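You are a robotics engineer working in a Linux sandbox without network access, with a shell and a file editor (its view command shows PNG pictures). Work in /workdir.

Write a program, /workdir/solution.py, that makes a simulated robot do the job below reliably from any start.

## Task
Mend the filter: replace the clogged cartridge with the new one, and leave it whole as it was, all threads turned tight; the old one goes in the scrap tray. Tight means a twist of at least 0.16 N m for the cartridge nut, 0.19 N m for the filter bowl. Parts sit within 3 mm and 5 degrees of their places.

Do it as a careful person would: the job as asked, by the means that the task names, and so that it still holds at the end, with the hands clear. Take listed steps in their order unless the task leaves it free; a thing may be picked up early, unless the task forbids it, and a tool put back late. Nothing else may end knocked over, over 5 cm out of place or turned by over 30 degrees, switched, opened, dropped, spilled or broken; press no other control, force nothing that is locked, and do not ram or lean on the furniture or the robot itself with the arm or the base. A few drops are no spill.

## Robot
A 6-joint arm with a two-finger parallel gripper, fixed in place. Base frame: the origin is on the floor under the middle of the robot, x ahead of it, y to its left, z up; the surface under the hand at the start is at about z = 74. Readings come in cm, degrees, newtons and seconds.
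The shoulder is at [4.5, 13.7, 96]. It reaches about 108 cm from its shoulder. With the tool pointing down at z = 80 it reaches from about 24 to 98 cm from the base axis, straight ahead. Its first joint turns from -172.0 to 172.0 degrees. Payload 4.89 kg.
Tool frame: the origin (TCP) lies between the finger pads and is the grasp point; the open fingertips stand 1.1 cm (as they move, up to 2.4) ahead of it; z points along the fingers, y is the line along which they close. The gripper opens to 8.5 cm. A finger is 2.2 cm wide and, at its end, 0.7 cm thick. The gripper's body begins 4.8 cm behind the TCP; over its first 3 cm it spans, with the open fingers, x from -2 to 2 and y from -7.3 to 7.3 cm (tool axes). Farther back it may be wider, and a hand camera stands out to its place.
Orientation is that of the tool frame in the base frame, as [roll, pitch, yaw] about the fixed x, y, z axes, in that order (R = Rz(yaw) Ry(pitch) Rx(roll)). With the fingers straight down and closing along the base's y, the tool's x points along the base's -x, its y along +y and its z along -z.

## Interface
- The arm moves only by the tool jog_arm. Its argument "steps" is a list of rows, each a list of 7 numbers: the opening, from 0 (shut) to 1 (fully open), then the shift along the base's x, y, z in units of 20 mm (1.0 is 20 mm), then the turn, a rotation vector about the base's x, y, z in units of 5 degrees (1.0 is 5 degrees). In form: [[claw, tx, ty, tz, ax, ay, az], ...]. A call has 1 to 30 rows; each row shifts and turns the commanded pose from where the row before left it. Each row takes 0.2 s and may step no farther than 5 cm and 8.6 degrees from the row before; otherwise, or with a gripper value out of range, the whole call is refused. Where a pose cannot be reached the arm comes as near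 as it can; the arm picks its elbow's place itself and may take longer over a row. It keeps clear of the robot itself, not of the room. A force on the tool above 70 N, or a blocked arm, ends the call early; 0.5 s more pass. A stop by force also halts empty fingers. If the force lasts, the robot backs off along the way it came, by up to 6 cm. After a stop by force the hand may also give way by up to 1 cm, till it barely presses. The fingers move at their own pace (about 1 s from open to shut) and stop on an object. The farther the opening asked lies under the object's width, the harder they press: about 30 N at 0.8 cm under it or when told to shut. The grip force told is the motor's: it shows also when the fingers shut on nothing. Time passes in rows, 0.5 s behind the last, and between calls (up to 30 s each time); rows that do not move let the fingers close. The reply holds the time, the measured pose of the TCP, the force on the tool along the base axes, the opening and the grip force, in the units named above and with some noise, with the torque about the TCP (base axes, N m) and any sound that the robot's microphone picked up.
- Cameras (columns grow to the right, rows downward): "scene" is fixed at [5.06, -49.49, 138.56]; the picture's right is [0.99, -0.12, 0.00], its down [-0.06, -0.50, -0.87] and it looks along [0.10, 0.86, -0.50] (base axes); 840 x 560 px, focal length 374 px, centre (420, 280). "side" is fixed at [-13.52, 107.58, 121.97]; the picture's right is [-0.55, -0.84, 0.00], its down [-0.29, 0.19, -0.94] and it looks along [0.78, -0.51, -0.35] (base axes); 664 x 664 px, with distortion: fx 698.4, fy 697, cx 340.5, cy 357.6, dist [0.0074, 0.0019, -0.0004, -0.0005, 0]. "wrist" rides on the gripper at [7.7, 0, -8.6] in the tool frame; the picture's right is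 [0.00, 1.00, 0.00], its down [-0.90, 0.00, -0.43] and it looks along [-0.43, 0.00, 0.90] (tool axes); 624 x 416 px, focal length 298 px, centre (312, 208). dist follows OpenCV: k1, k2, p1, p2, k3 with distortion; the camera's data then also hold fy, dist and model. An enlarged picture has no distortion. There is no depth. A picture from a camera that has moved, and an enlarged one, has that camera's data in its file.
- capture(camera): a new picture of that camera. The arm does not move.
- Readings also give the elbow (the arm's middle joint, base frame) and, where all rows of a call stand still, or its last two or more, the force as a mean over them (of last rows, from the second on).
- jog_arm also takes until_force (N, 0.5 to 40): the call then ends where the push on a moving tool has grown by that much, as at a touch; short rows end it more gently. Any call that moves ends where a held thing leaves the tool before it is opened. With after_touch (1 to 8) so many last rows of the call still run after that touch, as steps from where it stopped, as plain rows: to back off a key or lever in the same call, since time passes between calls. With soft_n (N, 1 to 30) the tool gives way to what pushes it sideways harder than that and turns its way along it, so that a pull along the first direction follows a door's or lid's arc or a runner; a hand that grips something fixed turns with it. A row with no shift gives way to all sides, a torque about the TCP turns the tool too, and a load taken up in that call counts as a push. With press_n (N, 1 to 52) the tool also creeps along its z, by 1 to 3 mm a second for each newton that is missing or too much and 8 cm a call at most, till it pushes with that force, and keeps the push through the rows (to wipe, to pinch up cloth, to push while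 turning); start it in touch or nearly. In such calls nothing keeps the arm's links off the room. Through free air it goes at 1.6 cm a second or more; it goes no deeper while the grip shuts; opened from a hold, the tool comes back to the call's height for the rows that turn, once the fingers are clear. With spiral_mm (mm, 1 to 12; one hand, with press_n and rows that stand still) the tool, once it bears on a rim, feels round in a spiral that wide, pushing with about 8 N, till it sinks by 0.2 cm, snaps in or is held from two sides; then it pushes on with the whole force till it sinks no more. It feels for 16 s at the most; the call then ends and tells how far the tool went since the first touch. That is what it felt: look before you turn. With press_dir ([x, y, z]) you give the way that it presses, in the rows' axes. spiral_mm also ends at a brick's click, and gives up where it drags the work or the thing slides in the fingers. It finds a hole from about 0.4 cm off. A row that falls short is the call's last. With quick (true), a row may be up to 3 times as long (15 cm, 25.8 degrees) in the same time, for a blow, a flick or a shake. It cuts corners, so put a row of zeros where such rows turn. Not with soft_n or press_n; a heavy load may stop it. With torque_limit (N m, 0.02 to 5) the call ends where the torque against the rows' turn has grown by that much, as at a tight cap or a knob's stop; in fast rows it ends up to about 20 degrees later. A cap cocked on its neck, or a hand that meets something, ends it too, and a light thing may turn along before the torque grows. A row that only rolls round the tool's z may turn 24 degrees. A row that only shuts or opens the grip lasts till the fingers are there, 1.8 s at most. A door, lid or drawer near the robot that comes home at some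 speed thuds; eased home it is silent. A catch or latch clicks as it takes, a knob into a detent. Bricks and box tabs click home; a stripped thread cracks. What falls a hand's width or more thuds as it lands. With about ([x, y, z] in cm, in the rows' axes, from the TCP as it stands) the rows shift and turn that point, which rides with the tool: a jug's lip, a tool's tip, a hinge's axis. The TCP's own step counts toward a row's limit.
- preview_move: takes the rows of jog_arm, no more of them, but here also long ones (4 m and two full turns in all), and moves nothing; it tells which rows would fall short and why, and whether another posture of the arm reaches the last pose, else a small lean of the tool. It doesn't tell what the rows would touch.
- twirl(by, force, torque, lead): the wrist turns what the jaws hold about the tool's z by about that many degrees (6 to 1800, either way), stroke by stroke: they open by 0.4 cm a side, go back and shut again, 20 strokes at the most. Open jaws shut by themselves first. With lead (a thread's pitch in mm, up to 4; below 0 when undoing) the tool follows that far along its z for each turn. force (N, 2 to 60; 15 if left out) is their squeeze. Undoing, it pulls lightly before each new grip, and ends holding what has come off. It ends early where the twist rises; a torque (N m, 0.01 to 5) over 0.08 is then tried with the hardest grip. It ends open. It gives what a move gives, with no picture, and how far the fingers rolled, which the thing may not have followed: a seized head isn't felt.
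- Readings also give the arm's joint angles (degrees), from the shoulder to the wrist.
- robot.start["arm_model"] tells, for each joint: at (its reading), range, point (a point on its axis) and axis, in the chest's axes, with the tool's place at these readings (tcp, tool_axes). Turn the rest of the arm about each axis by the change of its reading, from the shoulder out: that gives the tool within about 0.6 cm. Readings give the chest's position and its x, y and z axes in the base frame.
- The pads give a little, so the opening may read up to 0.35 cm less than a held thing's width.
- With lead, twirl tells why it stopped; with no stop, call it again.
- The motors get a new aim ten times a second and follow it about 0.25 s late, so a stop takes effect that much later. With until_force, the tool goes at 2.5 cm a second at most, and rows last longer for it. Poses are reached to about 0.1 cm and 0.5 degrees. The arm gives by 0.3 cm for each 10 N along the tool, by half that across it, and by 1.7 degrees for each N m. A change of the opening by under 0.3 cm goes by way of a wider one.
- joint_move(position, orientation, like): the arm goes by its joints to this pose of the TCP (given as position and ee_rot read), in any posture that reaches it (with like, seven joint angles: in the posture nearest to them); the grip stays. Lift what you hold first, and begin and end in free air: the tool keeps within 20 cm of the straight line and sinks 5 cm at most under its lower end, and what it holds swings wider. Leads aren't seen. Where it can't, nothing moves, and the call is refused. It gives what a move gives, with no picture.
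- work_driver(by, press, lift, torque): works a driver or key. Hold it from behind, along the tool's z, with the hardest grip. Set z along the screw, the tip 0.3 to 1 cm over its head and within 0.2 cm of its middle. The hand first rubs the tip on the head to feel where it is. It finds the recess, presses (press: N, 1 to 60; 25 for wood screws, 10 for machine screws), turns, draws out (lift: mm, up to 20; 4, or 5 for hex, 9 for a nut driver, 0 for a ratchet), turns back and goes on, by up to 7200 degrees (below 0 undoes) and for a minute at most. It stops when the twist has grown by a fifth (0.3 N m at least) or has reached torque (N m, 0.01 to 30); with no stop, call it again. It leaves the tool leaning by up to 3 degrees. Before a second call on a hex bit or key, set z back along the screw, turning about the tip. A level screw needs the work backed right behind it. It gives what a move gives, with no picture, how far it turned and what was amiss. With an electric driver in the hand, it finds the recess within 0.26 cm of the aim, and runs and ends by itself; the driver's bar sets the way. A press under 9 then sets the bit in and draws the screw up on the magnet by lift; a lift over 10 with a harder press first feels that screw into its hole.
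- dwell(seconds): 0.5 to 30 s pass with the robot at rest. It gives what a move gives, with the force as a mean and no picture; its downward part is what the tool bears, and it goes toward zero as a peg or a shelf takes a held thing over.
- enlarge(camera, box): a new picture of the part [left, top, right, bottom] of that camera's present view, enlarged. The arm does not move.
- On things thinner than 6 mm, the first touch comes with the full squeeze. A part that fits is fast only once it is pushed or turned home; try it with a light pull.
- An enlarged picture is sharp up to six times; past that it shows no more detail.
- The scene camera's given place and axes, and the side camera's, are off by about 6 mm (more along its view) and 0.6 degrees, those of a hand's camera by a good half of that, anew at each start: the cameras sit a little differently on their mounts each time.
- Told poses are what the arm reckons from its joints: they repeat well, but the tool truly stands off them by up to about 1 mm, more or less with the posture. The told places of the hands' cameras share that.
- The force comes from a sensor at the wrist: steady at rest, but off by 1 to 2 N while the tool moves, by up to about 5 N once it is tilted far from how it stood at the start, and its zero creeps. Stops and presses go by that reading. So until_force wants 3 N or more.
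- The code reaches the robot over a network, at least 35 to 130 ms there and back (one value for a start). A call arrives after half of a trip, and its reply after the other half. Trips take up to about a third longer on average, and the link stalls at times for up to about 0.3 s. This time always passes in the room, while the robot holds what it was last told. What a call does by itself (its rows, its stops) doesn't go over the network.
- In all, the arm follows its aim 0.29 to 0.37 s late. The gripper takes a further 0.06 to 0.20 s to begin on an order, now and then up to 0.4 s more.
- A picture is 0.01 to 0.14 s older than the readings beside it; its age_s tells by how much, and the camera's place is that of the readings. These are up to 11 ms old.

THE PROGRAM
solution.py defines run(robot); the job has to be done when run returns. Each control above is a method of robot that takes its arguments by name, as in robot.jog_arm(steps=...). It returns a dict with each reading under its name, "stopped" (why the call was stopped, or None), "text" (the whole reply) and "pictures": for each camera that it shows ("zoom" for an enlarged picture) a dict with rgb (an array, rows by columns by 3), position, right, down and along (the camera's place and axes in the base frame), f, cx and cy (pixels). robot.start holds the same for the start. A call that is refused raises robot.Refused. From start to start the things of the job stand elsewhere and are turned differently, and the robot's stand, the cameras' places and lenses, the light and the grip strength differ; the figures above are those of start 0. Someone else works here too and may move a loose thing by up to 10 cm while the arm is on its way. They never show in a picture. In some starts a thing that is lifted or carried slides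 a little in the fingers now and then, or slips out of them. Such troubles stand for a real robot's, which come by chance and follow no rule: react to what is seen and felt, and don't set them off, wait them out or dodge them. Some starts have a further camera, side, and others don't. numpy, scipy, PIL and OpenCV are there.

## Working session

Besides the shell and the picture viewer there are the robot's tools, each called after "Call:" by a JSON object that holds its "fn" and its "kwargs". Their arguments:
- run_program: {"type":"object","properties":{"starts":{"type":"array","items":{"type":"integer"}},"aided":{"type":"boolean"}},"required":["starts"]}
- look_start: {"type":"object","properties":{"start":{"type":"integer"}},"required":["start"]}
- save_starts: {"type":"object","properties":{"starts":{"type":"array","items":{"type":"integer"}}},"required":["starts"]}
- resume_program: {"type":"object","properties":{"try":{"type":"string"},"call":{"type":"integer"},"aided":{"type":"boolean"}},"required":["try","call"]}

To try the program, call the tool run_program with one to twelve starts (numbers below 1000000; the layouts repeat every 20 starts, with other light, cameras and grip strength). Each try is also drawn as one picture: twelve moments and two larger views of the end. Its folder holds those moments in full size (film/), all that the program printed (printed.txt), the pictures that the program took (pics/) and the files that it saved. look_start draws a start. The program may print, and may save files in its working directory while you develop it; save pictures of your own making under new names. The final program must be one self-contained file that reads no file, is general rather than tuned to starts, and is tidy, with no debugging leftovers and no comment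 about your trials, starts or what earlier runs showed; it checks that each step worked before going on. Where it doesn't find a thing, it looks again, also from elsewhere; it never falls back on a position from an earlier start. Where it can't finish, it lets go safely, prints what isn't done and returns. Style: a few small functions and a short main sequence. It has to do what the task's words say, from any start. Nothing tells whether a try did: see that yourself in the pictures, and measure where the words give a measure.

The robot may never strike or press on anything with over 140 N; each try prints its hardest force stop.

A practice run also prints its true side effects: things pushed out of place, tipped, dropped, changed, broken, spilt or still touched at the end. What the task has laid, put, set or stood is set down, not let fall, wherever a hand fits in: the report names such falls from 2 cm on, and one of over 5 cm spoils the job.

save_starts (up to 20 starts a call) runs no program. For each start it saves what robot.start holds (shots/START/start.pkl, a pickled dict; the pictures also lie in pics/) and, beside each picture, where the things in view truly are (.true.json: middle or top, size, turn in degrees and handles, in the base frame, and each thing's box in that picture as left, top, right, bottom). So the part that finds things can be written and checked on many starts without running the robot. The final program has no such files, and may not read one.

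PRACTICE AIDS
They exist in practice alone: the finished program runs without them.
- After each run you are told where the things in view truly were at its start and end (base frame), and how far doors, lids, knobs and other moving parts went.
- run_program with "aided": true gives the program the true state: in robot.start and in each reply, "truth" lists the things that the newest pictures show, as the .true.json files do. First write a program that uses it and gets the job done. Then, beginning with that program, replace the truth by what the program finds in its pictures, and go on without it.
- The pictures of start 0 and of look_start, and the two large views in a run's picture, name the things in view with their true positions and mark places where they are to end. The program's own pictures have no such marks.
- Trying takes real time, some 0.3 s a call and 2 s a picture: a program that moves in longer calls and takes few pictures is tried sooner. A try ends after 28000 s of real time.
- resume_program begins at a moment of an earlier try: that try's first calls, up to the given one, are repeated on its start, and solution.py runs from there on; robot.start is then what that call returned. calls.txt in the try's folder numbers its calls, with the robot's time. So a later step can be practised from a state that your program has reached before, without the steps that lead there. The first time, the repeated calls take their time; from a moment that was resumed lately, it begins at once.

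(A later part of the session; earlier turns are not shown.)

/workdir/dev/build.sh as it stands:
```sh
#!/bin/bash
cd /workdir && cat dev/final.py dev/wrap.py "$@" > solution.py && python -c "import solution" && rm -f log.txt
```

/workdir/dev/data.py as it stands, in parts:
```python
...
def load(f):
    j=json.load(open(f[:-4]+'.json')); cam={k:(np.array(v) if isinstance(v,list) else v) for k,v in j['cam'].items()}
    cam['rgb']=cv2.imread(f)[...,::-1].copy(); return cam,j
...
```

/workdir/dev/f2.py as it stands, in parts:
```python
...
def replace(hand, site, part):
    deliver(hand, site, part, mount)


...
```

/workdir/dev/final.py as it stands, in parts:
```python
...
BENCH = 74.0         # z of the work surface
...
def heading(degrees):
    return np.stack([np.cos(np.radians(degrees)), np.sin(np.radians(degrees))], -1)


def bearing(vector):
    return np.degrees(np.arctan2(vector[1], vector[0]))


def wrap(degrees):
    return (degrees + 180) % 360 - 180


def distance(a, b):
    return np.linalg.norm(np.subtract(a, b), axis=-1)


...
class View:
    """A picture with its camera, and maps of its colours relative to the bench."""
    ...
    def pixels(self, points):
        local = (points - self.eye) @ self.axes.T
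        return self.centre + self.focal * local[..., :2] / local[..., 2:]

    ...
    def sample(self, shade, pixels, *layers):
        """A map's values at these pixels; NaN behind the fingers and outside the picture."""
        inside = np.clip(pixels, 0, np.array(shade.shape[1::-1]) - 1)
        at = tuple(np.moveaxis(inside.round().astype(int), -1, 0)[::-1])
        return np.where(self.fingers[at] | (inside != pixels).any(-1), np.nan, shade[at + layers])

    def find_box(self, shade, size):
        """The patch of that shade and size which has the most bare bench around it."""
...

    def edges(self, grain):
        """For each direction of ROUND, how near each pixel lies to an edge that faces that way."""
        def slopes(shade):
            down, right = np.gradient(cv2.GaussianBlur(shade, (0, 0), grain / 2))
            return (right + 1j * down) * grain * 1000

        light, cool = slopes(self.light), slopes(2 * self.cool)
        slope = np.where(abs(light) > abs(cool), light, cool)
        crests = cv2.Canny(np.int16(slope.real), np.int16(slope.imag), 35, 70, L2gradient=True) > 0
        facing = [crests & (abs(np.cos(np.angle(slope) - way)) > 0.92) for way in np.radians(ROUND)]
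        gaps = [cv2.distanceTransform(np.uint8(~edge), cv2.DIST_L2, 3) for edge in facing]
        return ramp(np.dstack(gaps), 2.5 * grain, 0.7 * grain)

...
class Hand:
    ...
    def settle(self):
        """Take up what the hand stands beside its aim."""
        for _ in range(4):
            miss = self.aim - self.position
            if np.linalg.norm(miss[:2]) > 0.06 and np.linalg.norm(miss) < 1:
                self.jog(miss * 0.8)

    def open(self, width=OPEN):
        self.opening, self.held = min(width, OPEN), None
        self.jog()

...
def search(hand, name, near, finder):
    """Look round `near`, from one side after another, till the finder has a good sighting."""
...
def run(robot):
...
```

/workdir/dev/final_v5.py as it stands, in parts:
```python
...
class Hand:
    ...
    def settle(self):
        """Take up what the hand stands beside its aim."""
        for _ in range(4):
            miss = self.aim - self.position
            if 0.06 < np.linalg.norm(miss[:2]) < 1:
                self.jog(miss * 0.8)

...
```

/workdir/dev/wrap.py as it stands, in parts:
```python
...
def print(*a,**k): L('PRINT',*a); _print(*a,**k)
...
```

Call:
{"fn": "run_program", "kwargs": {"starts": [240,241,242,243,244,245,246,247,248,249,250,251], "aided": true}}

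```text
start 240: the program ran to its end; ended at 384 s after 204 calls; force stops 0; side effects: vf old was dropped, not set down; picture: runs/038_start240/film.png
truly, at the start (base frame, cm): new cartridge middle [59.7, 44.3, 76.7], turned 164.0 degrees; cartridge nut middle [62.9, 55.9, 83.8], turned -45.0 degrees; filter bowl middle [62.9, 55.9, 81.8], turned -45.0 degrees; clogged cartridge middle [62.9, 55.9, 80.1], turned -45.0 degrees; scrap top [52.3, 76.4, 74.4], turned -42.0 degrees
truly, at the end (base frame, cm): new cartridge middle [59.7, 44.3, 76.7], turned 164.0 degrees; cartridge nut middle [50.6, 37.2, 74.9], turned -124.0 degrees; filter bowl middle [50.0, 49.8, 78.4], turned 4.0 degrees; clogged cartridge middle [53.3, 76.6, 77.1], turned -15.0 degrees; scrap top [52.3, 76.4, 74.4], turned -42.0 degrees; scrap tray middle [52.3, 76.4, 75.7], turned -42.0 degrees
clogged cartridge: the fingers did not close on it

start 241: the program ran to its end; ended at 664 s after 292 calls; force stops 0; side effects: vf old was dropped, not set down; picture: runs/038_start241/film.png
truly, at the start (base frame, cm): new cartridge middle [79.4, 37.8, 76.7], turned 1.0 degrees; cartridge nut middle [62.9, 41.7, 83.8], turned -45.0 degrees; filter bowl middle [62.9, 41.7, 81.8], turned -45.0 degrees; clogged cartridge middle [62.9, 41.7, 80.1], turned -45.0 degrees; scrap top [52.3, 62.2, 74.4], turned -42.0 degrees; scrap tray middle [52.3, 62.2, 75.7], turned -42.0 degrees
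truly, at the end (base frame, cm): new cartridge middle [79.4, 37.8, 76.7], turned 1.0 degrees; cartridge nut middle [45.9, 45.3, 74.9], turned -107.0 degrees; filter bowl middle [52.5, 32.7, 78.4], turned 2.0 degrees; clogged cartridge middle [51.3, 64.5, 77.1], turned -25.0 degrees; scrap top [52.3, 62.2, 74.4], turned -42.0 degrees; scrap tray middle [52.3, 62.2, 75.7], turned -42.0 degrees
clogged cartridge: it is not where it was seen
clogged cartridge: it is not where it was seen
clogged cartridge: it is not where it was seen
clogged cartridge: it is not where it was seen
clogged cartridge: it is not where it was seen
clogged cartridge: it is not where it was seen
clogged cartridge: it is not where it was seen
clogged cartridge: cannot see the clogged cartridge
clogged cartridge: left where it lies in the tray

start 242: the program ran to its end; ended at 580 s after 276 calls; force stops 0; side effects: vf old was dropped, not set down; picture: runs/038_start242/film.png
truly, at the start (base frame, cm): new cartridge middle [89.3, 33.8, 76.7], turned 28.0 degrees; cartridge nut middle [70.0, 41.7, 83.8], turned -45.0 degrees; filter bowl middle [70.0, 41.7, 81.8], turned -45.0 degrees; clogged cartridge middle [70.0, 41.7, 80.1], turned -45.0 degrees; scrap top [59.4, 62.2, 74.4], turned -42.0 degrees
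truly, at the end (base frame, cm): new cartridge middle [89.3, 33.8, 76.7], turned 28.0 degrees; cartridge nut middle [53.7, 46.8, 74.9], turned -106.0 degrees; filter bowl middle [58.0, 33.3, 78.4], turned 2.0 degrees; clogged cartridge middle [58.7, 65.6, 77.1], turned -30.0 degrees; scrap top [59.4, 62.2, 74.4], turned -42.0 degrees; scrap tray middle [59.4, 62.2, 75.7], turned -42.0 degrees
clogged cartridge: the fingers did not close on it
clogged cartridge: it is not where it was seen
clogged cartridge: it is not where it was seen
clogged cartridge: it is not where it was seen
clogged cartridge: it is not where it was seen
clogged cartridge: cannot see the clogged cartridge
clogged cartridge: it is not where it was seen
clogged cartridge: cannot see the clogged cartridge
clogged cartridge: left where it lies in the tray

start 243: the program ran to its end; ended at 1430 s after 582 calls; force stops 0; side effects: vf old on the floor; picture: runs/038_start243/film.png
truly, at the start (base frame, cm): new cartridge middle [69.4, 24.3, 76.7], turned -125.0 degrees; cartridge nut middle [66.5, 45.3, 83.8], turned -45.0 degrees; filter bowl middle [66.5, 45.3, 81.8], turned -45.0 degrees; clogged cartridge middle [66.5, 45.3, 80.1], turned -45.0 degrees; scrap top [55.9, 65.8, 74.4], turned -42.0 degrees
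truly, at the end (base frame, cm): new cartridge middle [69.4, 24.3, 76.7], turned -125.0 degrees; cartridge nut middle [49.5, 45.5, 74.9], turned -110.0 degrees; filter bowl middle [57.9, 34.7, 78.4], turned 5.0 degrees; clogged cartridge middle [32.2, 81.7, 1.7], turned -72.0 degrees; scrap top [55.9, 65.8, 74.4], turned -42.0 degrees
clogged cartridge: the fingers did not close on it
clogged cartridge: it is not where it was seen
clogged cartridge: it is not where it was seen
clogged cartridge: it is not where it was seen
clogged cartridge: it is not where it was seen
clogged cartridge: it is not where it was seen
clogged cartridge: it is not where it was seen
clogged cartridge: cannot see the clogged cartridge
clogged cartridge: it is not where it was seen
clogged cartridge: the fingers did not close on it
clogged cartridge: it is not where it was seen
clogged cartridge: it is not where it was seen
clogged cartridge: it is not where it was seen
clogged cartridge: cannot see the clogged cartridge
Stopped too many mishaps with the clogged cartridge

start 244: the program ran to its end; ended at 341 s after 193 calls; force stops 0; side effects: none; picture: runs/038_start244/film.png
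truly, at the start (base frame, cm): new cartridge middle [84.3, 40.1, 76.7], turned 127.0 degrees; cartridge nut middle [66.5, 45.3, 83.8], turned -45.0 degrees; filter bowl middle [66.5, 45.3, 81.8], turned -45.0 degrees; clogged cartridge middle [66.5, 45.3, 80.1], turned -45.0 degrees; scrap top [55.8, 65.8, 74.4], turned -42.0 degrees; scrap tray middle [55.8, 65.8, 75.7], turned -42.0 degrees
truly, at the end (base frame, cm): new cartridge middle [84.3, 40.1, 76.7], turned 127.0 degrees; cartridge nut middle [50.1, 46.4, 74.9], turned -109.0 degrees; filter bowl middle [57.8, 34.9, 78.4], turned 5.0 degrees; clogged cartridge middle [55.0, 62.8, 77.1], turned -31.0 degrees; scrap tray middle [56.8, 65.8, 75.7], turned -42.0 degrees

start 245: the program ran to its end; ended at 375 s after 190 calls; force stops 0; side effects: vf old was dropped, not set down; picture: runs/038_start245/film.png
truly, at the start (base frame, cm): new cartridge middle [71.3, 35.8, 76.7], turned 94.0 degrees; cartridge nut middle [77.1, 41.7, 83.8], turned -45.0 degrees; filter bowl middle [77.1, 41.7, 81.8], turned -45.0 degrees; clogged cartridge middle [77.1, 41.7, 80.1], turned -45.0 degrees; scrap top [66.5, 62.2, 74.4], turned -42.0 degrees
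truly, at the end (base frame, cm): new cartridge middle [71.3, 35.8, 76.7], turned 94.0 degrees; cartridge nut middle [73.8, 24.3, 74.9], turned -128.0 degrees; filter bowl middle [60.2, 40.9, 78.4], turned 8.0 degrees; clogged cartridge middle [64.5, 60.2, 77.1], turned -27.0 degrees; scrap top [66.5, 62.2, 74.4], turned -42.0 degrees; scrap tray middle [66.5, 62.2, 75.7], turned -42.0 degrees

start 246: the program ran to its end; ended at 720 s after 320 calls; force stops 0; side effects: vf old was dropped, not set down; picture: runs/038_start246/film.png
truly, at the start (base frame, cm): new cartridge middle [78.2, 31.6, 76.7], turned 150.0 degrees; cartridge nut middle [70.0, 48.8, 83.8], turned -45.0 degrees; filter bowl middle [70.0, 48.8, 81.8], turned -45.0 degrees; clogged cartridge middle [70.0, 48.8, 80.1], turned -45.0 degrees; scrap top [59.4, 69.3, 74.4], turned -42.0 degrees
truly, at the end (base frame, cm): new cartridge middle [78.2, 31.6, 76.7], turned 150.0 degrees; cartridge nut middle [53.1, 52.0, 74.9], turned -109.0 degrees; filter bowl middle [60.0, 39.8, 78.4], turned 1.0 degrees; clogged cartridge middle [58.9, 71.8, 77.1], turned -31.0 degrees; scrap top [59.4, 69.3, 74.4], turned -42.0 degrees; scrap tray middle [59.4, 69.3, 75.7], turned -42.0 degrees
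clogged cartridge: it is not where it was seen
clogged cartridge: it is not where it was seen
clogged cartridge: it is not where it was seen
clogged cartridge: the fingers did not close on it
clogged cartridge: it is not where it was seen
clogged cartridge: the fingers did not close on it
clogged cartridge: it is not where it was seen
clogged cartridge: it is not where it was seen
clogged cartridge: left where it lies in the tray

start 247: the program ran to its end; ended at 651 s after 296 calls; force stops 0; side effects: vf old was dropped, not set down; picture: runs/038_start247/film.png
truly, at the start (base frame, cm): new cartridge middle [75.4, 30.4, 76.7], turned 71.0 degrees; cartridge nut middle [62.9, 41.7, 83.8], turned -45.0 degrees; filter bowl middle [62.9, 41.7, 81.8], turned -45.0 degrees; clogged cartridge middle [62.9, 41.7, 80.1], turned -45.0 degrees; scrap top [52.3, 62.2, 74.4], turned -42.0 degrees
truly, at the end (base frame, cm): new cartridge middle [75.4, 30.4, 76.7], turned 71.0 degrees; cartridge nut middle [45.8, 44.4, 74.9], turned -122.0 degrees; filter bowl middle [53.2, 31.5, 78.4], turned 0.0 degrees; clogged cartridge middle [54.4, 63.4, 76.1], turned 48.0 degrees; scrap top [54.2, 63.3, 74.4], turned -46.0 degrees; scrap tray middle [54.2, 63.3, 75.7], turned -46.0 degrees; leaflet middle [82.0, 67.8, 87.3], turned -37.0 degrees
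clogged cartridge: the fingers did not close on it
clogged cartridge: the fingers did not close on it
clogged cartridge: the fingers did not close on it

start 248: the program ran to its end; ended at 389 s after 192 calls; force stops 0; side effects: vf old was dropped, not set down; picture: runs/038_start248/film.png
truly, at the start (base frame, cm): new cartridge middle [50.4, 42.6, 76.7], turned 165.0 degrees; cartridge nut middle [62.9, 34.7, 83.8], turned -45.0 degrees; filter bowl middle [62.9, 34.7, 81.8], turned -45.0 degrees; clogged cartridge middle [62.9, 34.7, 80.1], turned -45.0 degrees; scrap top [52.3, 55.2, 74.4], turned -42.0 degrees
truly, at the end (base frame, cm): new cartridge middle [50.4, 42.6, 76.7], turned 165.0 degrees; cartridge nut middle [43.7, 32.9, 74.9], turned -108.0 degrees; filter bowl middle [53.8, 24.4, 78.4], turned -1.0 degrees; clogged cartridge middle [52.2, 55.0, 76.0], turned -44.0 degrees; scrap top [52.3, 55.2, 74.4], turned -42.0 degrees; scrap tray middle [52.3, 55.2, 75.7], turned -42.0 degrees

start 249: the program ran to its end; ended at 366 s after 196 calls; force stops 0; side effects: vf old was dropped, not set down; picture: runs/038_start249/film.png
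truly, at the start (base frame, cm): new cartridge middle [51.1, 36.7, 76.7], turned 43.0 degrees; cartridge nut middle [59.4, 45.3, 83.8], turned -45.0 degrees; filter bowl middle [59.4, 45.3, 81.8], turned -45.0 degrees; clogged cartridge middle [59.4, 45.3, 80.1], turned -45.0 degrees; scrap top [48.8, 65.8, 74.4], turned -42.0 degrees
truly, at the end (base frame, cm): new cartridge middle [51.1, 36.7, 76.7], turned 43.0 degrees; cartridge nut middle [58.9, 26.8, 74.9], turned -131.0 degrees; filter bowl middle [42.5, 46.2, 78.4], turned 14.0 degrees; clogged cartridge middle [49.0, 65.7, 77.1], turned -26.0 degrees; scrap top [48.8, 65.8, 74.4], turned -42.0 degrees; scrap tray middle [48.8, 65.8, 75.7], turned -42.0 degrees; leaflet middle [65.0, 80.1, 87.3], turned -36.0 degrees

start 250: the program ran to its end; ended at 410 s after 208 calls; force stops 0; side effects: vf old was dropped, not set down; picture: runs/038_start250/film.png
truly, at the start (base frame, cm): new cartridge middle [48.7, 31.0, 76.7], turned 91.0 degrees; cartridge nut middle [55.9, 41.7, 83.8], turned -45.0 degrees; filter bowl middle [55.9, 41.7, 81.8], turned -45.0 degrees; clogged cartridge middle [55.9, 41.7, 80.1], turned -45.0 degrees; scrap top [45.3, 62.2, 74.4], turned -42.0 degrees; scrap tray middle [45.3, 62.2, 75.7], turned -42.0 degrees
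truly, at the end (base frame, cm): new cartridge middle [48.7, 31.0, 76.7], turned 91.0 degrees; cartridge nut middle [57.2, 20.9, 74.9], turned -133.0 degrees; filter bowl middle [39.9, 39.1, 78.4], turned 11.0 degrees; clogged cartridge middle [45.8, 63.3, 76.0], turned -36.0 degrees; scrap top [45.2, 62.2, 74.4], turned -42.0 degrees; scrap tray middle [45.2, 62.2, 75.7], turned -42.0 degrees; leaflet middle [64.2, 74.1, 87.3], turned -39.0 degrees

start 251: the program ran to its end; ended at 355 s after 191 calls; force stops 0; side effects: none; picture: runs/038_start251/film.png
truly, at the start (base frame, cm): new cartridge middle [54.7, 49.1, 76.7], turned -136.0 degrees; cartridge nut middle [66.5, 52.3, 83.8], turned -45.0 degrees; filter bowl middle [66.5, 52.3, 81.8], turned -45.0 degrees; clogged cartridge middle [66.5, 52.3, 80.1], turned -45.0 degrees; scrap top [55.9, 72.8, 74.4], turned -42.0 degrees
truly, at the end (base frame, cm): new cartridge middle [54.7, 49.1, 76.7], turned -136.0 degrees; cartridge nut middle [46.6, 59.3, 74.9], turned -103.0 degrees; filter bowl middle [61.1, 38.6, 78.4], turned -4.0 degrees; clogged cartridge middle [52.7, 71.5, 76.0], turned -136.0 degrees; scrap top [55.9, 72.9, 74.4], turned -42.0 degrees; scrap tray middle [55.9, 72.9, 75.7], turned -42.0 degrees
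```

```bash
cd /workdir && cp dev/final_v5.py dev/final.py && python - <<'E'
p='dev/final.py'
s=open(p).read()
def rep(a,b):
    global s
    assert s.count(a)==1,(s.count(a),a)
    s=s.replace(a,b)
rep("""            if 0.06 < np.linalg.norm(miss[:2]) < 1:
""","""            if np.linalg.norm(miss[:2]) > 0.06 and np.linalg.norm(miss) < 1:
""")
rep("""    def edges(self, grain):
""","""    def hidden_in_tray(self, xy):
        \"\"\"How many square cm of the red tray at xy are hidden by something in it.\"\"\"
        grid = np.mgrid[-11:11:0.25, -11:11:0.25, :1].T[0] + [*xy, BENCH + 1.8]
        red = np.uint8(self.sample(self.red, self.pixels(grid)) > 0.5)
        if not red.any():
            return 0
        inside = cv2.fillConvexPoly(np.zeros_like(red), cv2.convexHull(cv2.findNonZero(red)), 1)
        return cv2.morphologyEx(inside - red, cv2.MORPH_OPEN, np.ones((7, 7))).sum() * 0.25 ** 2

    def edges(self, grain):
""")
open(p,'w').write(s)
E
cd dev && cat > evtray.py <<'E'
import glob,json,re,cv2,numpy as np,final as F,warnings
from multiprocessing import Pool
warnings.simplefilter('ignore')
def one(run):
    out=[]; log=open(run+'/log.txt').read()
    m=re.search(r'^(\d+) cloggedc open<set_down<scrap',log,re.M); put=int(m[1]) if m else 10**9
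    for f in sorted(glob.glob(run+'/v_*_cloggedc.json')):
        n=int(f.split('/')[-1].split('_')[1])
        if not re.search(rf'^{n} cloggedc look<search<find_tray',log,re.M): continue
        j=json.load(open(f)); v=F.View({**j['cam'],'rgb':cv2.imread(f[:-4]+'png')[...,::-1]})
        s=v.find_box(v.red,F.TRAY)
        if s.fit<0.25: continue
        r=min(np.linalg.norm(s.xy),86)
        if F.distance(r*F.heading(F.bearing(s.xy)),j['position'][:2])>3 or abs(F.wrap(j['ee_rot'][2]+180-F.bearing(s.xy)))>10: continue
        T=j['truth']
        if T:
            c=T['clogged cartridge']['centre']; d=F.distance(c[:2],T['scrap tray']['centre'][:2]); lab='in' if d<6.9 and c[2]<79 else 'out'
        else:
            if 'slipped' in log and n<put: continue
            lab='in' if n>put else 'out'; d=-1
        out.append((lab,round(float(v.hidden_in_tray(s.xy)),1),run[8:],n,round(float(d),1)))
    return out
runs=[r[:-8] for r in sorted(glob.glob('../runs/02[4-9]_*/log.txt')+glob.glob('../runs/03*/log.txt'))]
res=sum(Pool(4).map(one,runs),[])
for lab in('in','out'):
    a=sorted([r for r in res if r[0]==lab],key=lambda r:r[1]); print(lab,len(a),np.percentile([r[1] for r in a],[0,5,50,95,100]))
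    print(a[:8] if lab=='in' else a[-8:])
E
python evtray.py
```

```text
in 141 [ 7.1 10.1 14.6 20.1 21.7]
[('in', 7.1, '024_start202', 177, -1.0), ('in', 7.1, '032_start332', 172, -1.0), ('in', 7.6, '031_start321', 174, -1.0), ('in', 8.3, '028_start257', 202, 0.3), ('in', 8.6, '032_start327', 171, -1.0), ('in', 9.2, '027_start243', 217, 0.1), ('in', 9.9, '033_start252', 173, 0.1), ('in', 10.1, '025_start212', 173, -1.0)]
out 52 [0.  0.  0.  0.  5.7]
[('out', 0.0, '037_start286', 155, 23.1), ('out', 0.0, '038_start243', 175, 28.5), ('out', 0.0, '038_start243', 314, 28.5), ('out', 0.0, '038_start243', 396, 28.5), ('out', 0.0, '038_start247', 169, 9.3), ('out', 0.0, '038_start248', 170, 22.9), ('out', 0.0, '038_start250', 170, 11.0), ('out', 5.7, '036_start257', 174, 10.8)]
```

```bash
cd /workdir && wc -l dev/final.py && cat dev/build.sh && cat dev/wrap.py && cat dev/traydrop.py
```

```text
739 dev/final.py
#!/bin/bash
cd /workdir && cat dev/final.py dev/wrap.py "$@" > solution.py && python -c "import solution" && rm -f log.txt


# ================= development wrapper =================
import json as _json, sys as _sys, time as _time, traceback as _tb
_LOG=open('log.txt','w',buffering=1)
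def L(*a): _LOG.write(' '.join(str(x) for x in a)+'\n')
_print=print
def print(*a,**k): L('PRINT',*a); _print(*a,**k)
_SKIP=("joints allow a turn about the tool's z of",'time_s','position','ee_rot','force','torque','gripper_width','grasp_force','joint angles','elbow','chest position','chest axes','mean force')
def _stack():
    f=_sys._getframe(2); names=[]; part=''
    while f:
        n=f.f_code.co_name
        if n in('run','_run'): break
        if n not in('jog','call','<lambda>','<listcomp>','persist','rise','move'): names.append(n)
        if not part and isinstance(f.f_locals.get('part'),Part): part=f.f_locals['part'].name.replace('cartridge','c').replace(' ','')
        f=f.f_back
    return part,names
class _Spy:
    def __init__(s,r): s.r=r; s.start=r.start; s.Refused=r.Refused; s.n=0; s.T={}; s.last=r.start; s.hook=None
    def __getattr__(s,name):
        def call(**k):
            part,names=_stack()
            if s.hook: s.hook(s,name,k,part,names)
            r=getattr(s.r,name)(**k); s.n+=1
            fresh=[t['name'] for t in r.get('truth',[])]
            for t in r.get('truth',[]): s.T[t['name']]=t
            tag=part+' '+'<'.join(names[:3])
            if name=='capture':
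                p=r['pictures'][k['camera']]; base=f"v_{s.n:03d}_{names[1]}_{part}"
                cv2.imwrite(base+'.png',p['rgb'][...,::-1])
                _json.dump({'cam':{a:np.asarray(v).tolist() for a,v in p.items() if a!='rgb'},'truth':s.T,'fresh':fresh,'position':s.last['position'],'ee_rot':s.last['ee_rot'],'w':s.last['gripper_width']},open(base+'.json','w'))
                L(s.n,tag,'PIC'); return r
            s.last=r
            extra=[l[:110] for l in r['text'].split('\n') if l.split(':')[0] not in _SKIP]
            L(f"{s.n} {tag} t{r['time_s']} p{r['position']} r{r['ee_rot']} F{r.get('mean force',r['force'])} Tz{r['torque'][2]} w{r['gripper_width']} g{r['grasp_force']:.0f}",*extra)
            return r
        return call
def _trace(owner,name):
    f=getattr(owner,name) if not isinstance(owner,dict) else owner[name]
    def call(*a,**k):
        t=_time.process_time(); r=f(*a,**k)
        L('   =',name,[np.round(x,2).tolist() if x is not None else None for x in r] if isinstance(r,Sighting) else np.round(np.array(r,float),2).tolist(),f'cpu{_time.process_time()-t:.1f}'); return r
    if isinstance(owner,dict): owner[name]=call
    else: setattr(owner,name,call)
for _n in('find_box','find_part','find_spot'): _trace(View,_n)
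for _n in('find_filter','feel_axis','top_is_at','comes_free'): _trace(globals(),_n)
_run=run
HOOK=None
def run(robot):
    spy=_Spy(robot); spy.hook=HOOK
    try: _run(spy)
    except Exception: L('CRASH',_tb.format_exc()); raise

import random as _random
def _run(robot):
    """Dev test: let the old cartridge go over the tray, then let the program scrap it."""
    hand=Hand(robot); rnd=_random.Random(str(robot.start['pictures']['scene']['position']))
    axis=feel_axis(hand,find_filter(hand))
    site=Site(axis,find_tray(hand,axis),dict.fromkeys([BOWL,NUT,OLD],axis),[],[])
    for st in [(locate,NEW),(park,BOWL),(park,NUT)]: persist(hand,site,*st)
    tray=find_tray(hand,site.tray); fetch(hand,site,OLD)
    xy=tray+rnd.uniform(-2,6)*heading(-42)+rnd.uniform(-3.5,2)*heading(48); L('HOOK at',xy)
    hand.travel(xy,bearing(xy)); hand.move(tilt=rnd.choice([0,0,8,15])); hand.open(5); hand.robot.dwell(seconds=3)
    site.places[OLD]=xy; hand.upset.add(OLD); L('HOOK laid')
    try: persist(hand,site,scrap,OLD)
    except Stuck as e: print('Stopped',e)
    withdraw(hand)
```

```bash
cd /workdir && sed -n 1,420p dev/final.py
```

```text
"""Mend the vacuum filter: bowl and nut off, cartridge swapped, nut and bowl on again.

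Things are found with the wrist camera and then centred by feel.
Units are cm, degrees, N and N m, in the base frame; heights count from the bench.
"""
from collections import namedtuple

import cv2
import numpy as np
from scipy.spatial import cKDTree
from scipy.spatial.transform import Rotation

BENCH = 74.0         # z of the work surface
CLEAR = 13.5         # higher than the filter and its parts
OVERVIEW = 32.0      # higher than the instruction board
REACH = 96.5         # how far out the hand gets with its fingers down
OPEN = 8.5           # widest opening of the gripper
FINGERTIP = 2.38     # how far the nearly shut fingers reach beyond the TCP
WRIST = 160          # how far the wrist is turned either way from its middle
BLOCK = (6.9, 7.9)   # outline of the filter's blue block, as the bowl lets it be seen
TRAY = (12.3, 16.0)  # outline of the red scrap tray
FAINT = 0.25         # fit of a sighting that is worth a closer look
SURE = 0.6           # fit of a sighting that is beyond doubt
UP = np.array([0.0, 0.0, 1.0])
ROUND = np.arange(0, 360, 15)
VIEWPOINTS = [(0, 0, 0), (0, 0, 90), (0, 0, -90), (0, -15, 0), (20, 0, 0), (0, 15, 0), (-14, 0, 0),
              (20, -20, 90), (20, 20, -90)]  # back, swing about the base, turn of the wrist

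# body: the length that has the full width; grip: the TCP above the foot; seat: the mounted foot.
Part = namedtuple('Part', 'name pale width height body grip seat pitch turns twist', defaults=(0, 0, 0))
BOWL = Part('filter bowl', True, 5.45, 8.8, 8.4, 6.3, 3.4, pitch=0.2, turns=3, twist=0.35)
NUT = Part('cartridge nut', False, 2.45, 1.8, 1.4, 2.55, 8.9, pitch=0.1, turns=6, twist=0.3)
OLD = Part('clogged cartridge', False, 3.4, 5.5, 5.5, 4.7, 3.4)
NEW = Part('new cartridge', True, 3.4, 5.5, 5.5, 4.7, 3.4)

# places: where each part was last; blanks: where a sighting proved wrong; tries: where a grip was tried.
Site = namedtuple('Site', 'axis tray places blanks tries')
Sighting = namedtuple('Sighting', 'fit xy axis', defaults=(0, None, None))


class Mishap(Exception):
    """A step went wrong in a way that another attempt can mend."""


class Slip(Mishap):
    """The held part left the fingers."""


class Stuck(Exception):
    """The job cannot go on."""


def heading(degrees):
    return np.stack([np.cos(np.radians(degrees)), np.sin(np.radians(degrees))], -1)


def bearing(vector):
    return np.degrees(np.arctan2(vector[1], vector[0]))


def wrap(degrees):
    return (degrees + 180) % 360 - 180


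def distance(a, b):
    return np.linalg.norm(np.subtract(a, b), axis=-1)


def ramp(values, none, full):
    return np.clip((values - none) / (full - none), 0, 1)


def attitude(yaw, tilt):
    """Fingers down, the camera looking along yaw, the fingers swung that way by tilt."""
    return Rotation.from_euler('yz', [180 - tilt, yaw], degrees=True)


def rim(part, axis):
    """Points round the end of the part that the axis points to, from its centre."""
    across = np.linalg.svd([axis])[2][1:]
    return heading(ROUND) @ across * part.width / 2 + axis * part.body / 2


def room(spots, things):
    """The free distance from each spot to the nearest of the things, given as (xy, radius)."""
    return np.min([distance(spots, xy) - radius for xy, radius in things], axis=0)


# ---------------------------------------------------------------- seeing

def below_bench(shade):
    """How far each pixel falls short of the bare bench around it, whose shade follows glare."""
    local = np.median(shade[shade > 0.12])
    for _ in range(6):
        bare = abs(shade - local) < 0.06
        weight = bare + 1e-3
        local = cv2.blur(np.where(bare, shade, local) * weight, (91, 91)) / cv2.blur(weight, (91, 91))
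    return local - shade


class View:
    """A picture with its camera, and maps of its colours relative to the bench."""

    def __init__(self, picture, camera_error=0.0, opening=OPEN):
        self.eye = np.add(picture['position'], camera_error)
        self.axes = np.array([picture[name] for name in ('right', 'down', 'along')])
        self.focal, self.centre = picture['f'], np.array([picture['cx'], picture['cy']])
        smooth = cv2.GaussianBlur(picture['rgb'].astype(np.float32), (0, 0), 0.8)
        red, green, blue = np.log(smooth + 4).transpose(2, 0, 1)
        self.cool = below_bench(red - blue)  # 0 for the bench, in shadow too; 0.5 for grey
        self.light = green - np.median(green[abs(self.cool) < 0.08])
        self.dim = ramp(self.light, -0.5, -0.8)
        self.red = ramp(red - green, 0.5, 0.9)
        self.blue = ramp(self.cool, 0.65, 0.95) * ramp(self.light, -2.2, -1.8)
        grey, black = ramp(self.cool, 0.08, 0.16), ramp(self.light, -1.3, -1.6)
        brown = ramp(below_bench((red + 3 * green) / 4 - blue), 0.02, 0.06) * ramp(self.light, -0.25, -0.45)
        self.solid = np.max([grey, black, brown], axis=0) * (1 - self.red)
        right, down = (np.indices(red.shape)[::-1] - self.centre[:, None, None]) / self.focal
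        self.fingers = (down > 0.09) & (abs(right) > opening / 26) | (down > 0.64)

    def pixels(self, points):
        local = (points - self.eye) @ self.axes.T
        return self.centre + self.focal * local[..., :2] / local[..., 2:]

    def points(self, pixels, height):
        """Where the rays through these pixels are at that height."""
        rays = np.c_[(pixels - self.centre) / self.focal, np.ones(len(pixels))] @ self.axes
        return self.eye + rays * (BENCH + height - self.eye[2]) / rays[:, 2:]

    def sample(self, shade, pixels, *layers):
        """A map's values at these pixels; NaN behind the fingers and outside the picture."""
        inside = np.clip(pixels, 0, np.array(shade.shape[1::-1]) - 1)
        at = tuple(np.moveaxis(inside.round().astype(int), -1, 0)[::-1])
        return np.where(self.fingers[at] | (inside != pixels).any(-1), np.nan, shade[at + layers])

    def find_box(self, shade, size):
        """The patch of that shade and size which has the most bare bench around it."""
        mask = cv2.morphologyEx(np.uint8(shade > 0.5), cv2.MORPH_CLOSE, np.ones((3, 3)))
        best = Sighting()
        for outline in cv2.findContours(mask, cv2.RETR_EXTERNAL, cv2.CHAIN_APPROX_NONE)[0]:
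            xy, sides, _ = cv2.minAreaRect(np.float32(self.points(outline[:, 0], 1.8)[:, :2]))
            if np.allclose(sorted(sides), size, atol=2):
                ring = np.c_[xy + (size[1] / 2 + 4) * heading(ROUND), np.full(len(ROUND), BENCH)]
                fit = 1 - np.nan_to_num(self.sample(self.solid, self.pixels(ring)), nan=0.4).mean()
                if fit > best.fit:
                    best = Sighting(fit, np.array(xy))
        return best

    def hidden_in_tray(self, xy):
        """How many square cm of the red tray at xy are hidden by something in it."""
        grid = np.mgrid[-11:11:0.25, -11:11:0.25, :1].T[0] + [*xy, BENCH + 1.8]
        red = np.uint8(self.sample(self.red, self.pixels(grid)) > 0.5)
        if not red.any():
            return 0
        inside = cv2.fillConvexPoly(np.zeros_like(red), cv2.convexHull(cv2.findNonZero(red)), 1)
        return cv2.morphologyEx(inside - red, cv2.MORPH_OPEN, np.ones((7, 7))).sum() * 0.25 ** 2

    def edges(self, grain):
        """For each direction of ROUND, how near each pixel lies to an edge that faces that way."""
        def slopes(shade):
            down, right = np.gradient(cv2.GaussianBlur(shade, (0, 0), grain / 2))
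            return (right + 1j * down) * grain * 1000

        light, cool = slopes(self.light), slopes(2 * self.cool)
        slope = np.where(abs(light) > abs(cool), light, cool)
        crests = cv2.Canny(np.int16(slope.real), np.int16(slope.imag), 35, 70, L2gradient=True) > 0
        facing = [crests & (abs(np.cos(np.angle(slope) - way)) > 0.92) for way in np.radians(ROUND)]
        gaps = [cv2.distanceTransform(np.uint8(~edge), cv2.DIST_L2, 3) for edge in facing]
        return ramp(np.dstack(gaps), 2.5 * grain, 0.7 * grain)

    def tone(self, part):
        """Where the picture has a colour that the part can have."""
        pale = ramp(self.light, -0.7, -0.4) * (part is not OLD or self.cool > 0.25)
        return self.solid * (1 - self.blue) * (pale if part.pale else 1 - pale)

    def match(self, part, centres, axis, edges, tone):
        """For each centre, the fit (0 to 1): edges on the outline, the part within, bench without."""
        spokes, middles = heading(ROUND), self.pixels(centres)[:, None]
        rims = self.pixels(centres[:, None] + np.vstack([rim(part, axis), rim(part, -axis)]))
        bounds = ((rims - middles) @ spokes.T).max(1)[:, None] / np.maximum(spokes @ spokes.T, 1e-6)

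        def share(shade, scale, *layers):
            values = self.sample(shade, middles + spokes * bounds.min(2)[..., None] * scale, *layers)
            return np.nansum(values, 1) / np.maximum(np.isfinite(values).sum(1), 0.8 * len(spokes))

        if part.pale:  # its flank may be in deep shade
            within = share(np.maximum(self.solid, self.dim), 0.75) * ramp(share(tone, 0.65), 0.1, 0.3)
        else:
            within = share(self.solid, 0.75) * ramp(share(tone, 0.45), 0.2, 0.9)
        without = 0.2 + 0.8 * share(1 - self.solid - self.red * (part is not OLD), 1.25)
        return share(edges, 1, bounds.argmin(2)) * within * without

    def find_part(self, part, others, near, spread):
        """The part, standing or lying, within spread of `near` and where none of the others is."""
        grain = max(1, part.width * self.focal / (self.eye[2] - BENCH - part.height / 2) / 28)
        edges, tone, step = self.edges(grain), self.tone(part), round(1.5 * grain)
        pixels = np.argwhere(cv2.blur(tone, (6 * step, 6 * step))[::step, ::step] > 0.12)[:, ::-1] * step
        places = self.points(pixels, part.width / 2)[:, :2]
        pixels = pixels[(distance(places, near) < spread) & (room(places, others) > part.width / 2)]
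        best = Sighting()
        for axis in [UP, *(np.r_[way, 0] for way in heading(ROUND[ROUND < 180]))]:
            centres = self.points(pixels, (part.height if axis[2] else part.width) / 2)
            fits = self.match(part, centres, axis, edges, tone) * (1 if axis[2] else 0.9)
            if fits.max(initial=0) > best.fit:
                peak = (fits > 0.92 * fits.max()) & (distance(centres, centres[fits.argmax()]) < 1)
                centre = centres[peak].mean(0)
                best = Sighting(fits.max(), centre[:2], self.foot_to_top(part, centre, axis))
        return best

    def foot_to_top(self, part, centre, axis):
        """Point the axis of a lying part: the bowl's away from its black ring, others outward."""
        ends = self.pixels(centre + 0.9 * np.array([rim(part, axis), rim(part, -axis)]))
        ahead, behind = self.sample(self.light, ends)
        sign = np.nansum(ahead - behind) if part is BOWL else axis @ centre
        return axis if axis[2] or sign > 0 else -axis

    def find_spot(self, near, wanted):
        """The place nearest to `near` that has the wanted room of bare bench around it."""
        taken = cv2.morphologyEx(np.uint8(self.solid + self.red > 0.5), cv2.MORPH_OPEN, np.ones((4, 4)))
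        taken = np.pad((taken | self.fingers)[1:-1, 1:-1], 1, constant_values=1)
        spots = self.points(np.argwhere(taken[::5, ::5] == 0)[:, ::-1] * 5, 0)[:, :2]
        free = cKDTree(self.points(np.argwhere(taken)[::3, ::-1], 0)[:, :2]).query(spots)[0]
        best = np.argmax(np.minimum(free, wanted) - 0.1 * distance(spots, near))
        return Sighting(free[best] / wanted, spots[best])


# ---------------------------------------------------------------- moving

class Hand:
    """The gripper: its commanded pose, its last readings and the part that it holds."""

    def __init__(self, robot):
        self.robot, self.now = robot, robot.start
        self.opening, self.held = OPEN, None
        self.upset = set()  # parts that may no longer be upright
        self.camera_error, self.attempt = np.zeros(3), 0
        self.resync()

    @property
    def position(self):
        return np.array(self.now['position'], float)

    @property
    def height(self):
        return self.position[2] - BENCH

    @property
    def middle(self):
        """The yaw from which the wrist can turn equally far either way."""
        return self.now['joint angles'][0]

    def resync(self):
        """Take the measured pose for the commanded one."""
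        self.aim = self.position
        self.rotation = Rotation.from_euler('xyz', self.now['ee_rot'], degrees=True)
        _, across, fingers = self.rotation.as_matrix().T
        rough = self.middle - self.now['joint angles'][-1]
        self.yaw = rough + wrap(bearing(across) - 90 - rough)
        self.tilt = np.degrees(np.arcsin(fingers[:2] @ heading(self.yaw)))

    def jog(self, shift=(0, 0, 0), turns=((0, 0, 0),), **options):
        """One row for each turn, all with the same shift; tells why it stopped, if it did."""
        rows = [np.r_[self.opening / OPEN, np.divide(shift, 2), np.divide(turn, 5)] for turn in turns]
        self.now = self.robot.jog_arm(steps=np.array(rows).tolist(), **options)
        stopped = self.now['stopped']
        if stopped and 'left the tool' in stopped:
            self.now = self.robot.dwell(seconds=3)
        if self.held and self.now['gripper_width'] < self.held.width - 1:
            self.upset.add(self.held)
            self.open()
            self.resync()
            raise Slip('it slipped out of the fingers')
        return stopped

    def move(self, to=None, yaw=None, tilt=0, pace=2.5, turn=8, **options):
        """Go straight, by pace and turn a row at most; False if something stopped the hand."""
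        to = self.aim if to is None else np.array(to, float)
        yaw = self.yaw if yaw is None else yaw
        shift = to - self.aim
        swing = np.hypot(yaw - self.yaw, tilt - self.tilt)
        count = int(np.ceil(max(1, np.linalg.norm(shift) / pace, swing / turn)))
        angles = np.linspace([self.yaw, self.tilt], [yaw, tilt], count + 1)[1:]
        poses = [self.rotation] + [attitude(*pair) for pair in angles]
        turns = [(b * a.inv()).as_rotvec(degrees=True) for a, b in zip(poses, poses[1:])]
        for first in range(0, count, 30):
            stopped = self.jog(shift / count, turns[first:first + 30], **options)
            if stopped and swing < 3 and "row's line" in self.now['text']:
                self.aim = self.aim + shift * ((self.position - self.aim) @ shift) / (shift @ shift)
                self.rotation = poses[-1]
                return False
            if stopped or 'out of reach' in self.now['text']:
                self.resync()
                return not stopped
        self.aim, self.yaw, self.tilt, self.rotation = to, yaw, tilt, poses[-1]
        return True

    def rise(self, by, **options):
        return self.move(self.aim + by * UP, **options)

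    def lower(self, height, pace=0.5, **options):
        """Sink to that height; False if the hand touched something first."""
        return self.rise(height - self.height, pace=pace, until_force=5, **options)

    def travel(self, xy, yaw, height=0, **options):
        """Rise clear of what is on the bench and cross to xy, there no lower than height."""
        clear = CLEAR + (self.held.grip if self.held else FINGERTIP)
        risen = self.height > clear - 0.3 or self.rise(clear - self.height, pace=1.5)
        self.aim = self.position
        if not (risen and self.move([*xy, BENCH + max(clear, height)], yaw, **options)):
            raise Mishap('the hand was stopped on its way')

    def overlook(self, xy, back=0, swing=0, turn=0, height=OVERVIEW):
        """Go high above xy, or to a viewpoint beside it, as near as the arm reaches."""
        radius, way = np.clip(np.linalg.norm(xy) - back, 40, 118 - height), bearing(xy) + swing
        self.travel(radius * heading(way), way + turn, height)

    def settle(self):
        """Take up what the hand stands beside its aim."""
        for _ in range(4):
            miss = self.aim - self.position
            if np.linalg.norm(miss[:2]) > 0.06 and np.linalg.norm(miss) < 1:
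                self.jog(miss * 0.8)

    def open(self, width=OPEN):
        self.opening, self.held = min(width, OPEN), None
        self.jog()

    def take(self, part, excess=0.3):
        """Shut the fingers, and check that their opening is the part's width, or up to excess more."""
        self.open(0)
        if not -0.3 < self.now['gripper_width'] - part.width < excess:
            self.open(part.width + 2.4)
            raise Mishap('the fingers did not close on it')
        self.held = part

    def look(self):
        if not self.held and self.opening < OPEN:
            self.open()
        picture = self.robot.capture(camera='wrist')['pictures']['wrist']
        return View(picture, self.rotation.apply(self.camera_error), self.now['gripper_width'])


# ---------------------------------------------------------------- finding

def search(hand, name, near, finder):
    """Look round `near`, from one side after another, till the finder has a good sighting."""
    best = Sighting()
    for viewpoint in np.roll(VIEWPOINTS, -hand.attempt, axis=0):
        hand.overlook(near, *viewpoint)
        best = max(best, finder(hand.look()), key=lambda seen: seen.fit)
        if best.fit > SURE:
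            break
    if best.fit < FAINT:
        raise Mishap(f'cannot see the {name}')
    return best


def find_block(hand, xy, turn, height):
    hand.overlook(xy, turn=turn, height=height)
    view = hand.look()
    return view.find_box(view.blue, BLOCK)


def find_filter(hand):
    """Sweep the bench for the blue block, beginning where the scene camera shows the red tray."""
    scene = View(hand.robot.start['pictures']['scene'])
    red = np.argwhere(scene.red > 0.9)[:, ::-1]
    first = bearing(np.median(scene.points(red, 2), axis=0) if len(red) > 50 else hand.aim)
    hand.rise(max(0, OVERVIEW - hand.height))
    for swing in (-10, -40, 20, -70, 50):
        for radius in (80, 62):
            block = find_block(hand, radius * heading(first + swing), 0, OVERVIEW + 5)
            if block.fit < 0.5:
                continue
            sides = [find_block(hand, block.xy, turn, OVERVIEW - 3) for turn in (90, -90)]
            if all(seen.fit > 0.5 and distance(seen.xy, block.xy) < 3 for seen in sides):
                return (sides[0].xy + sides[1].xy) / 2
    raise Stuck('cannot see the filter')


def feel_axis(hand, xy):
    """Grip the mounted bowl crosswise by turns: each grip draws the hand onto the filter's axis."""
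    hand.travel(xy, bearing(xy))
    if not hand.lower(BOWL.seat + BOWL.grip):
        raise Stuck('the fingers do not pass the bowl')
    for turn in (0, -90, 0, -90):
        hand.move(yaw=bearing(xy) + turn, turn=23)
        hand.move([*xy, hand.aim[2]])
        hand.take(BOWL)
        across = heading(hand.yaw + 90)
        xy = xy + across * ((hand.position[:2] - xy) @ across)
        hand.open(BOWL.width + 1.6)
    return xy


def top_is_at(hand, top):
    """Touch the part under the hand, either side of its middle: is its top at that height?"""
    hand.rise(top + FINGERTIP + 2.5 - hand.height)
    hand.open(1.9)
    hand.lower(top + FINGERTIP - 0.8, pace=0.15)
    felt = hand.height - FINGERTIP
    hand.rise(1.5)
    return abs(felt - top) < 0.2


def find_tray(hand, near):
    return search(hand, 'scrap tray', near, lambda view: view.find_box(view.red, TRAY)).xy


def free_spot(hand, site, wanted):
    """A bare place on the bench, on this side of the filter."""
    before = site.axis - 18 * heading(bearing(site.axis))
    return search(hand, 'bare bench', before, lambda view: view.find_spot(site.axis, wanted)).xy


def others(site, part):
    """The filter and the other parts, each as (xy, radius)."""
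    return [(site.axis, 3.5)] + [(xy, p.width / 2) for p, xy in site.places.items() if p != part]
```

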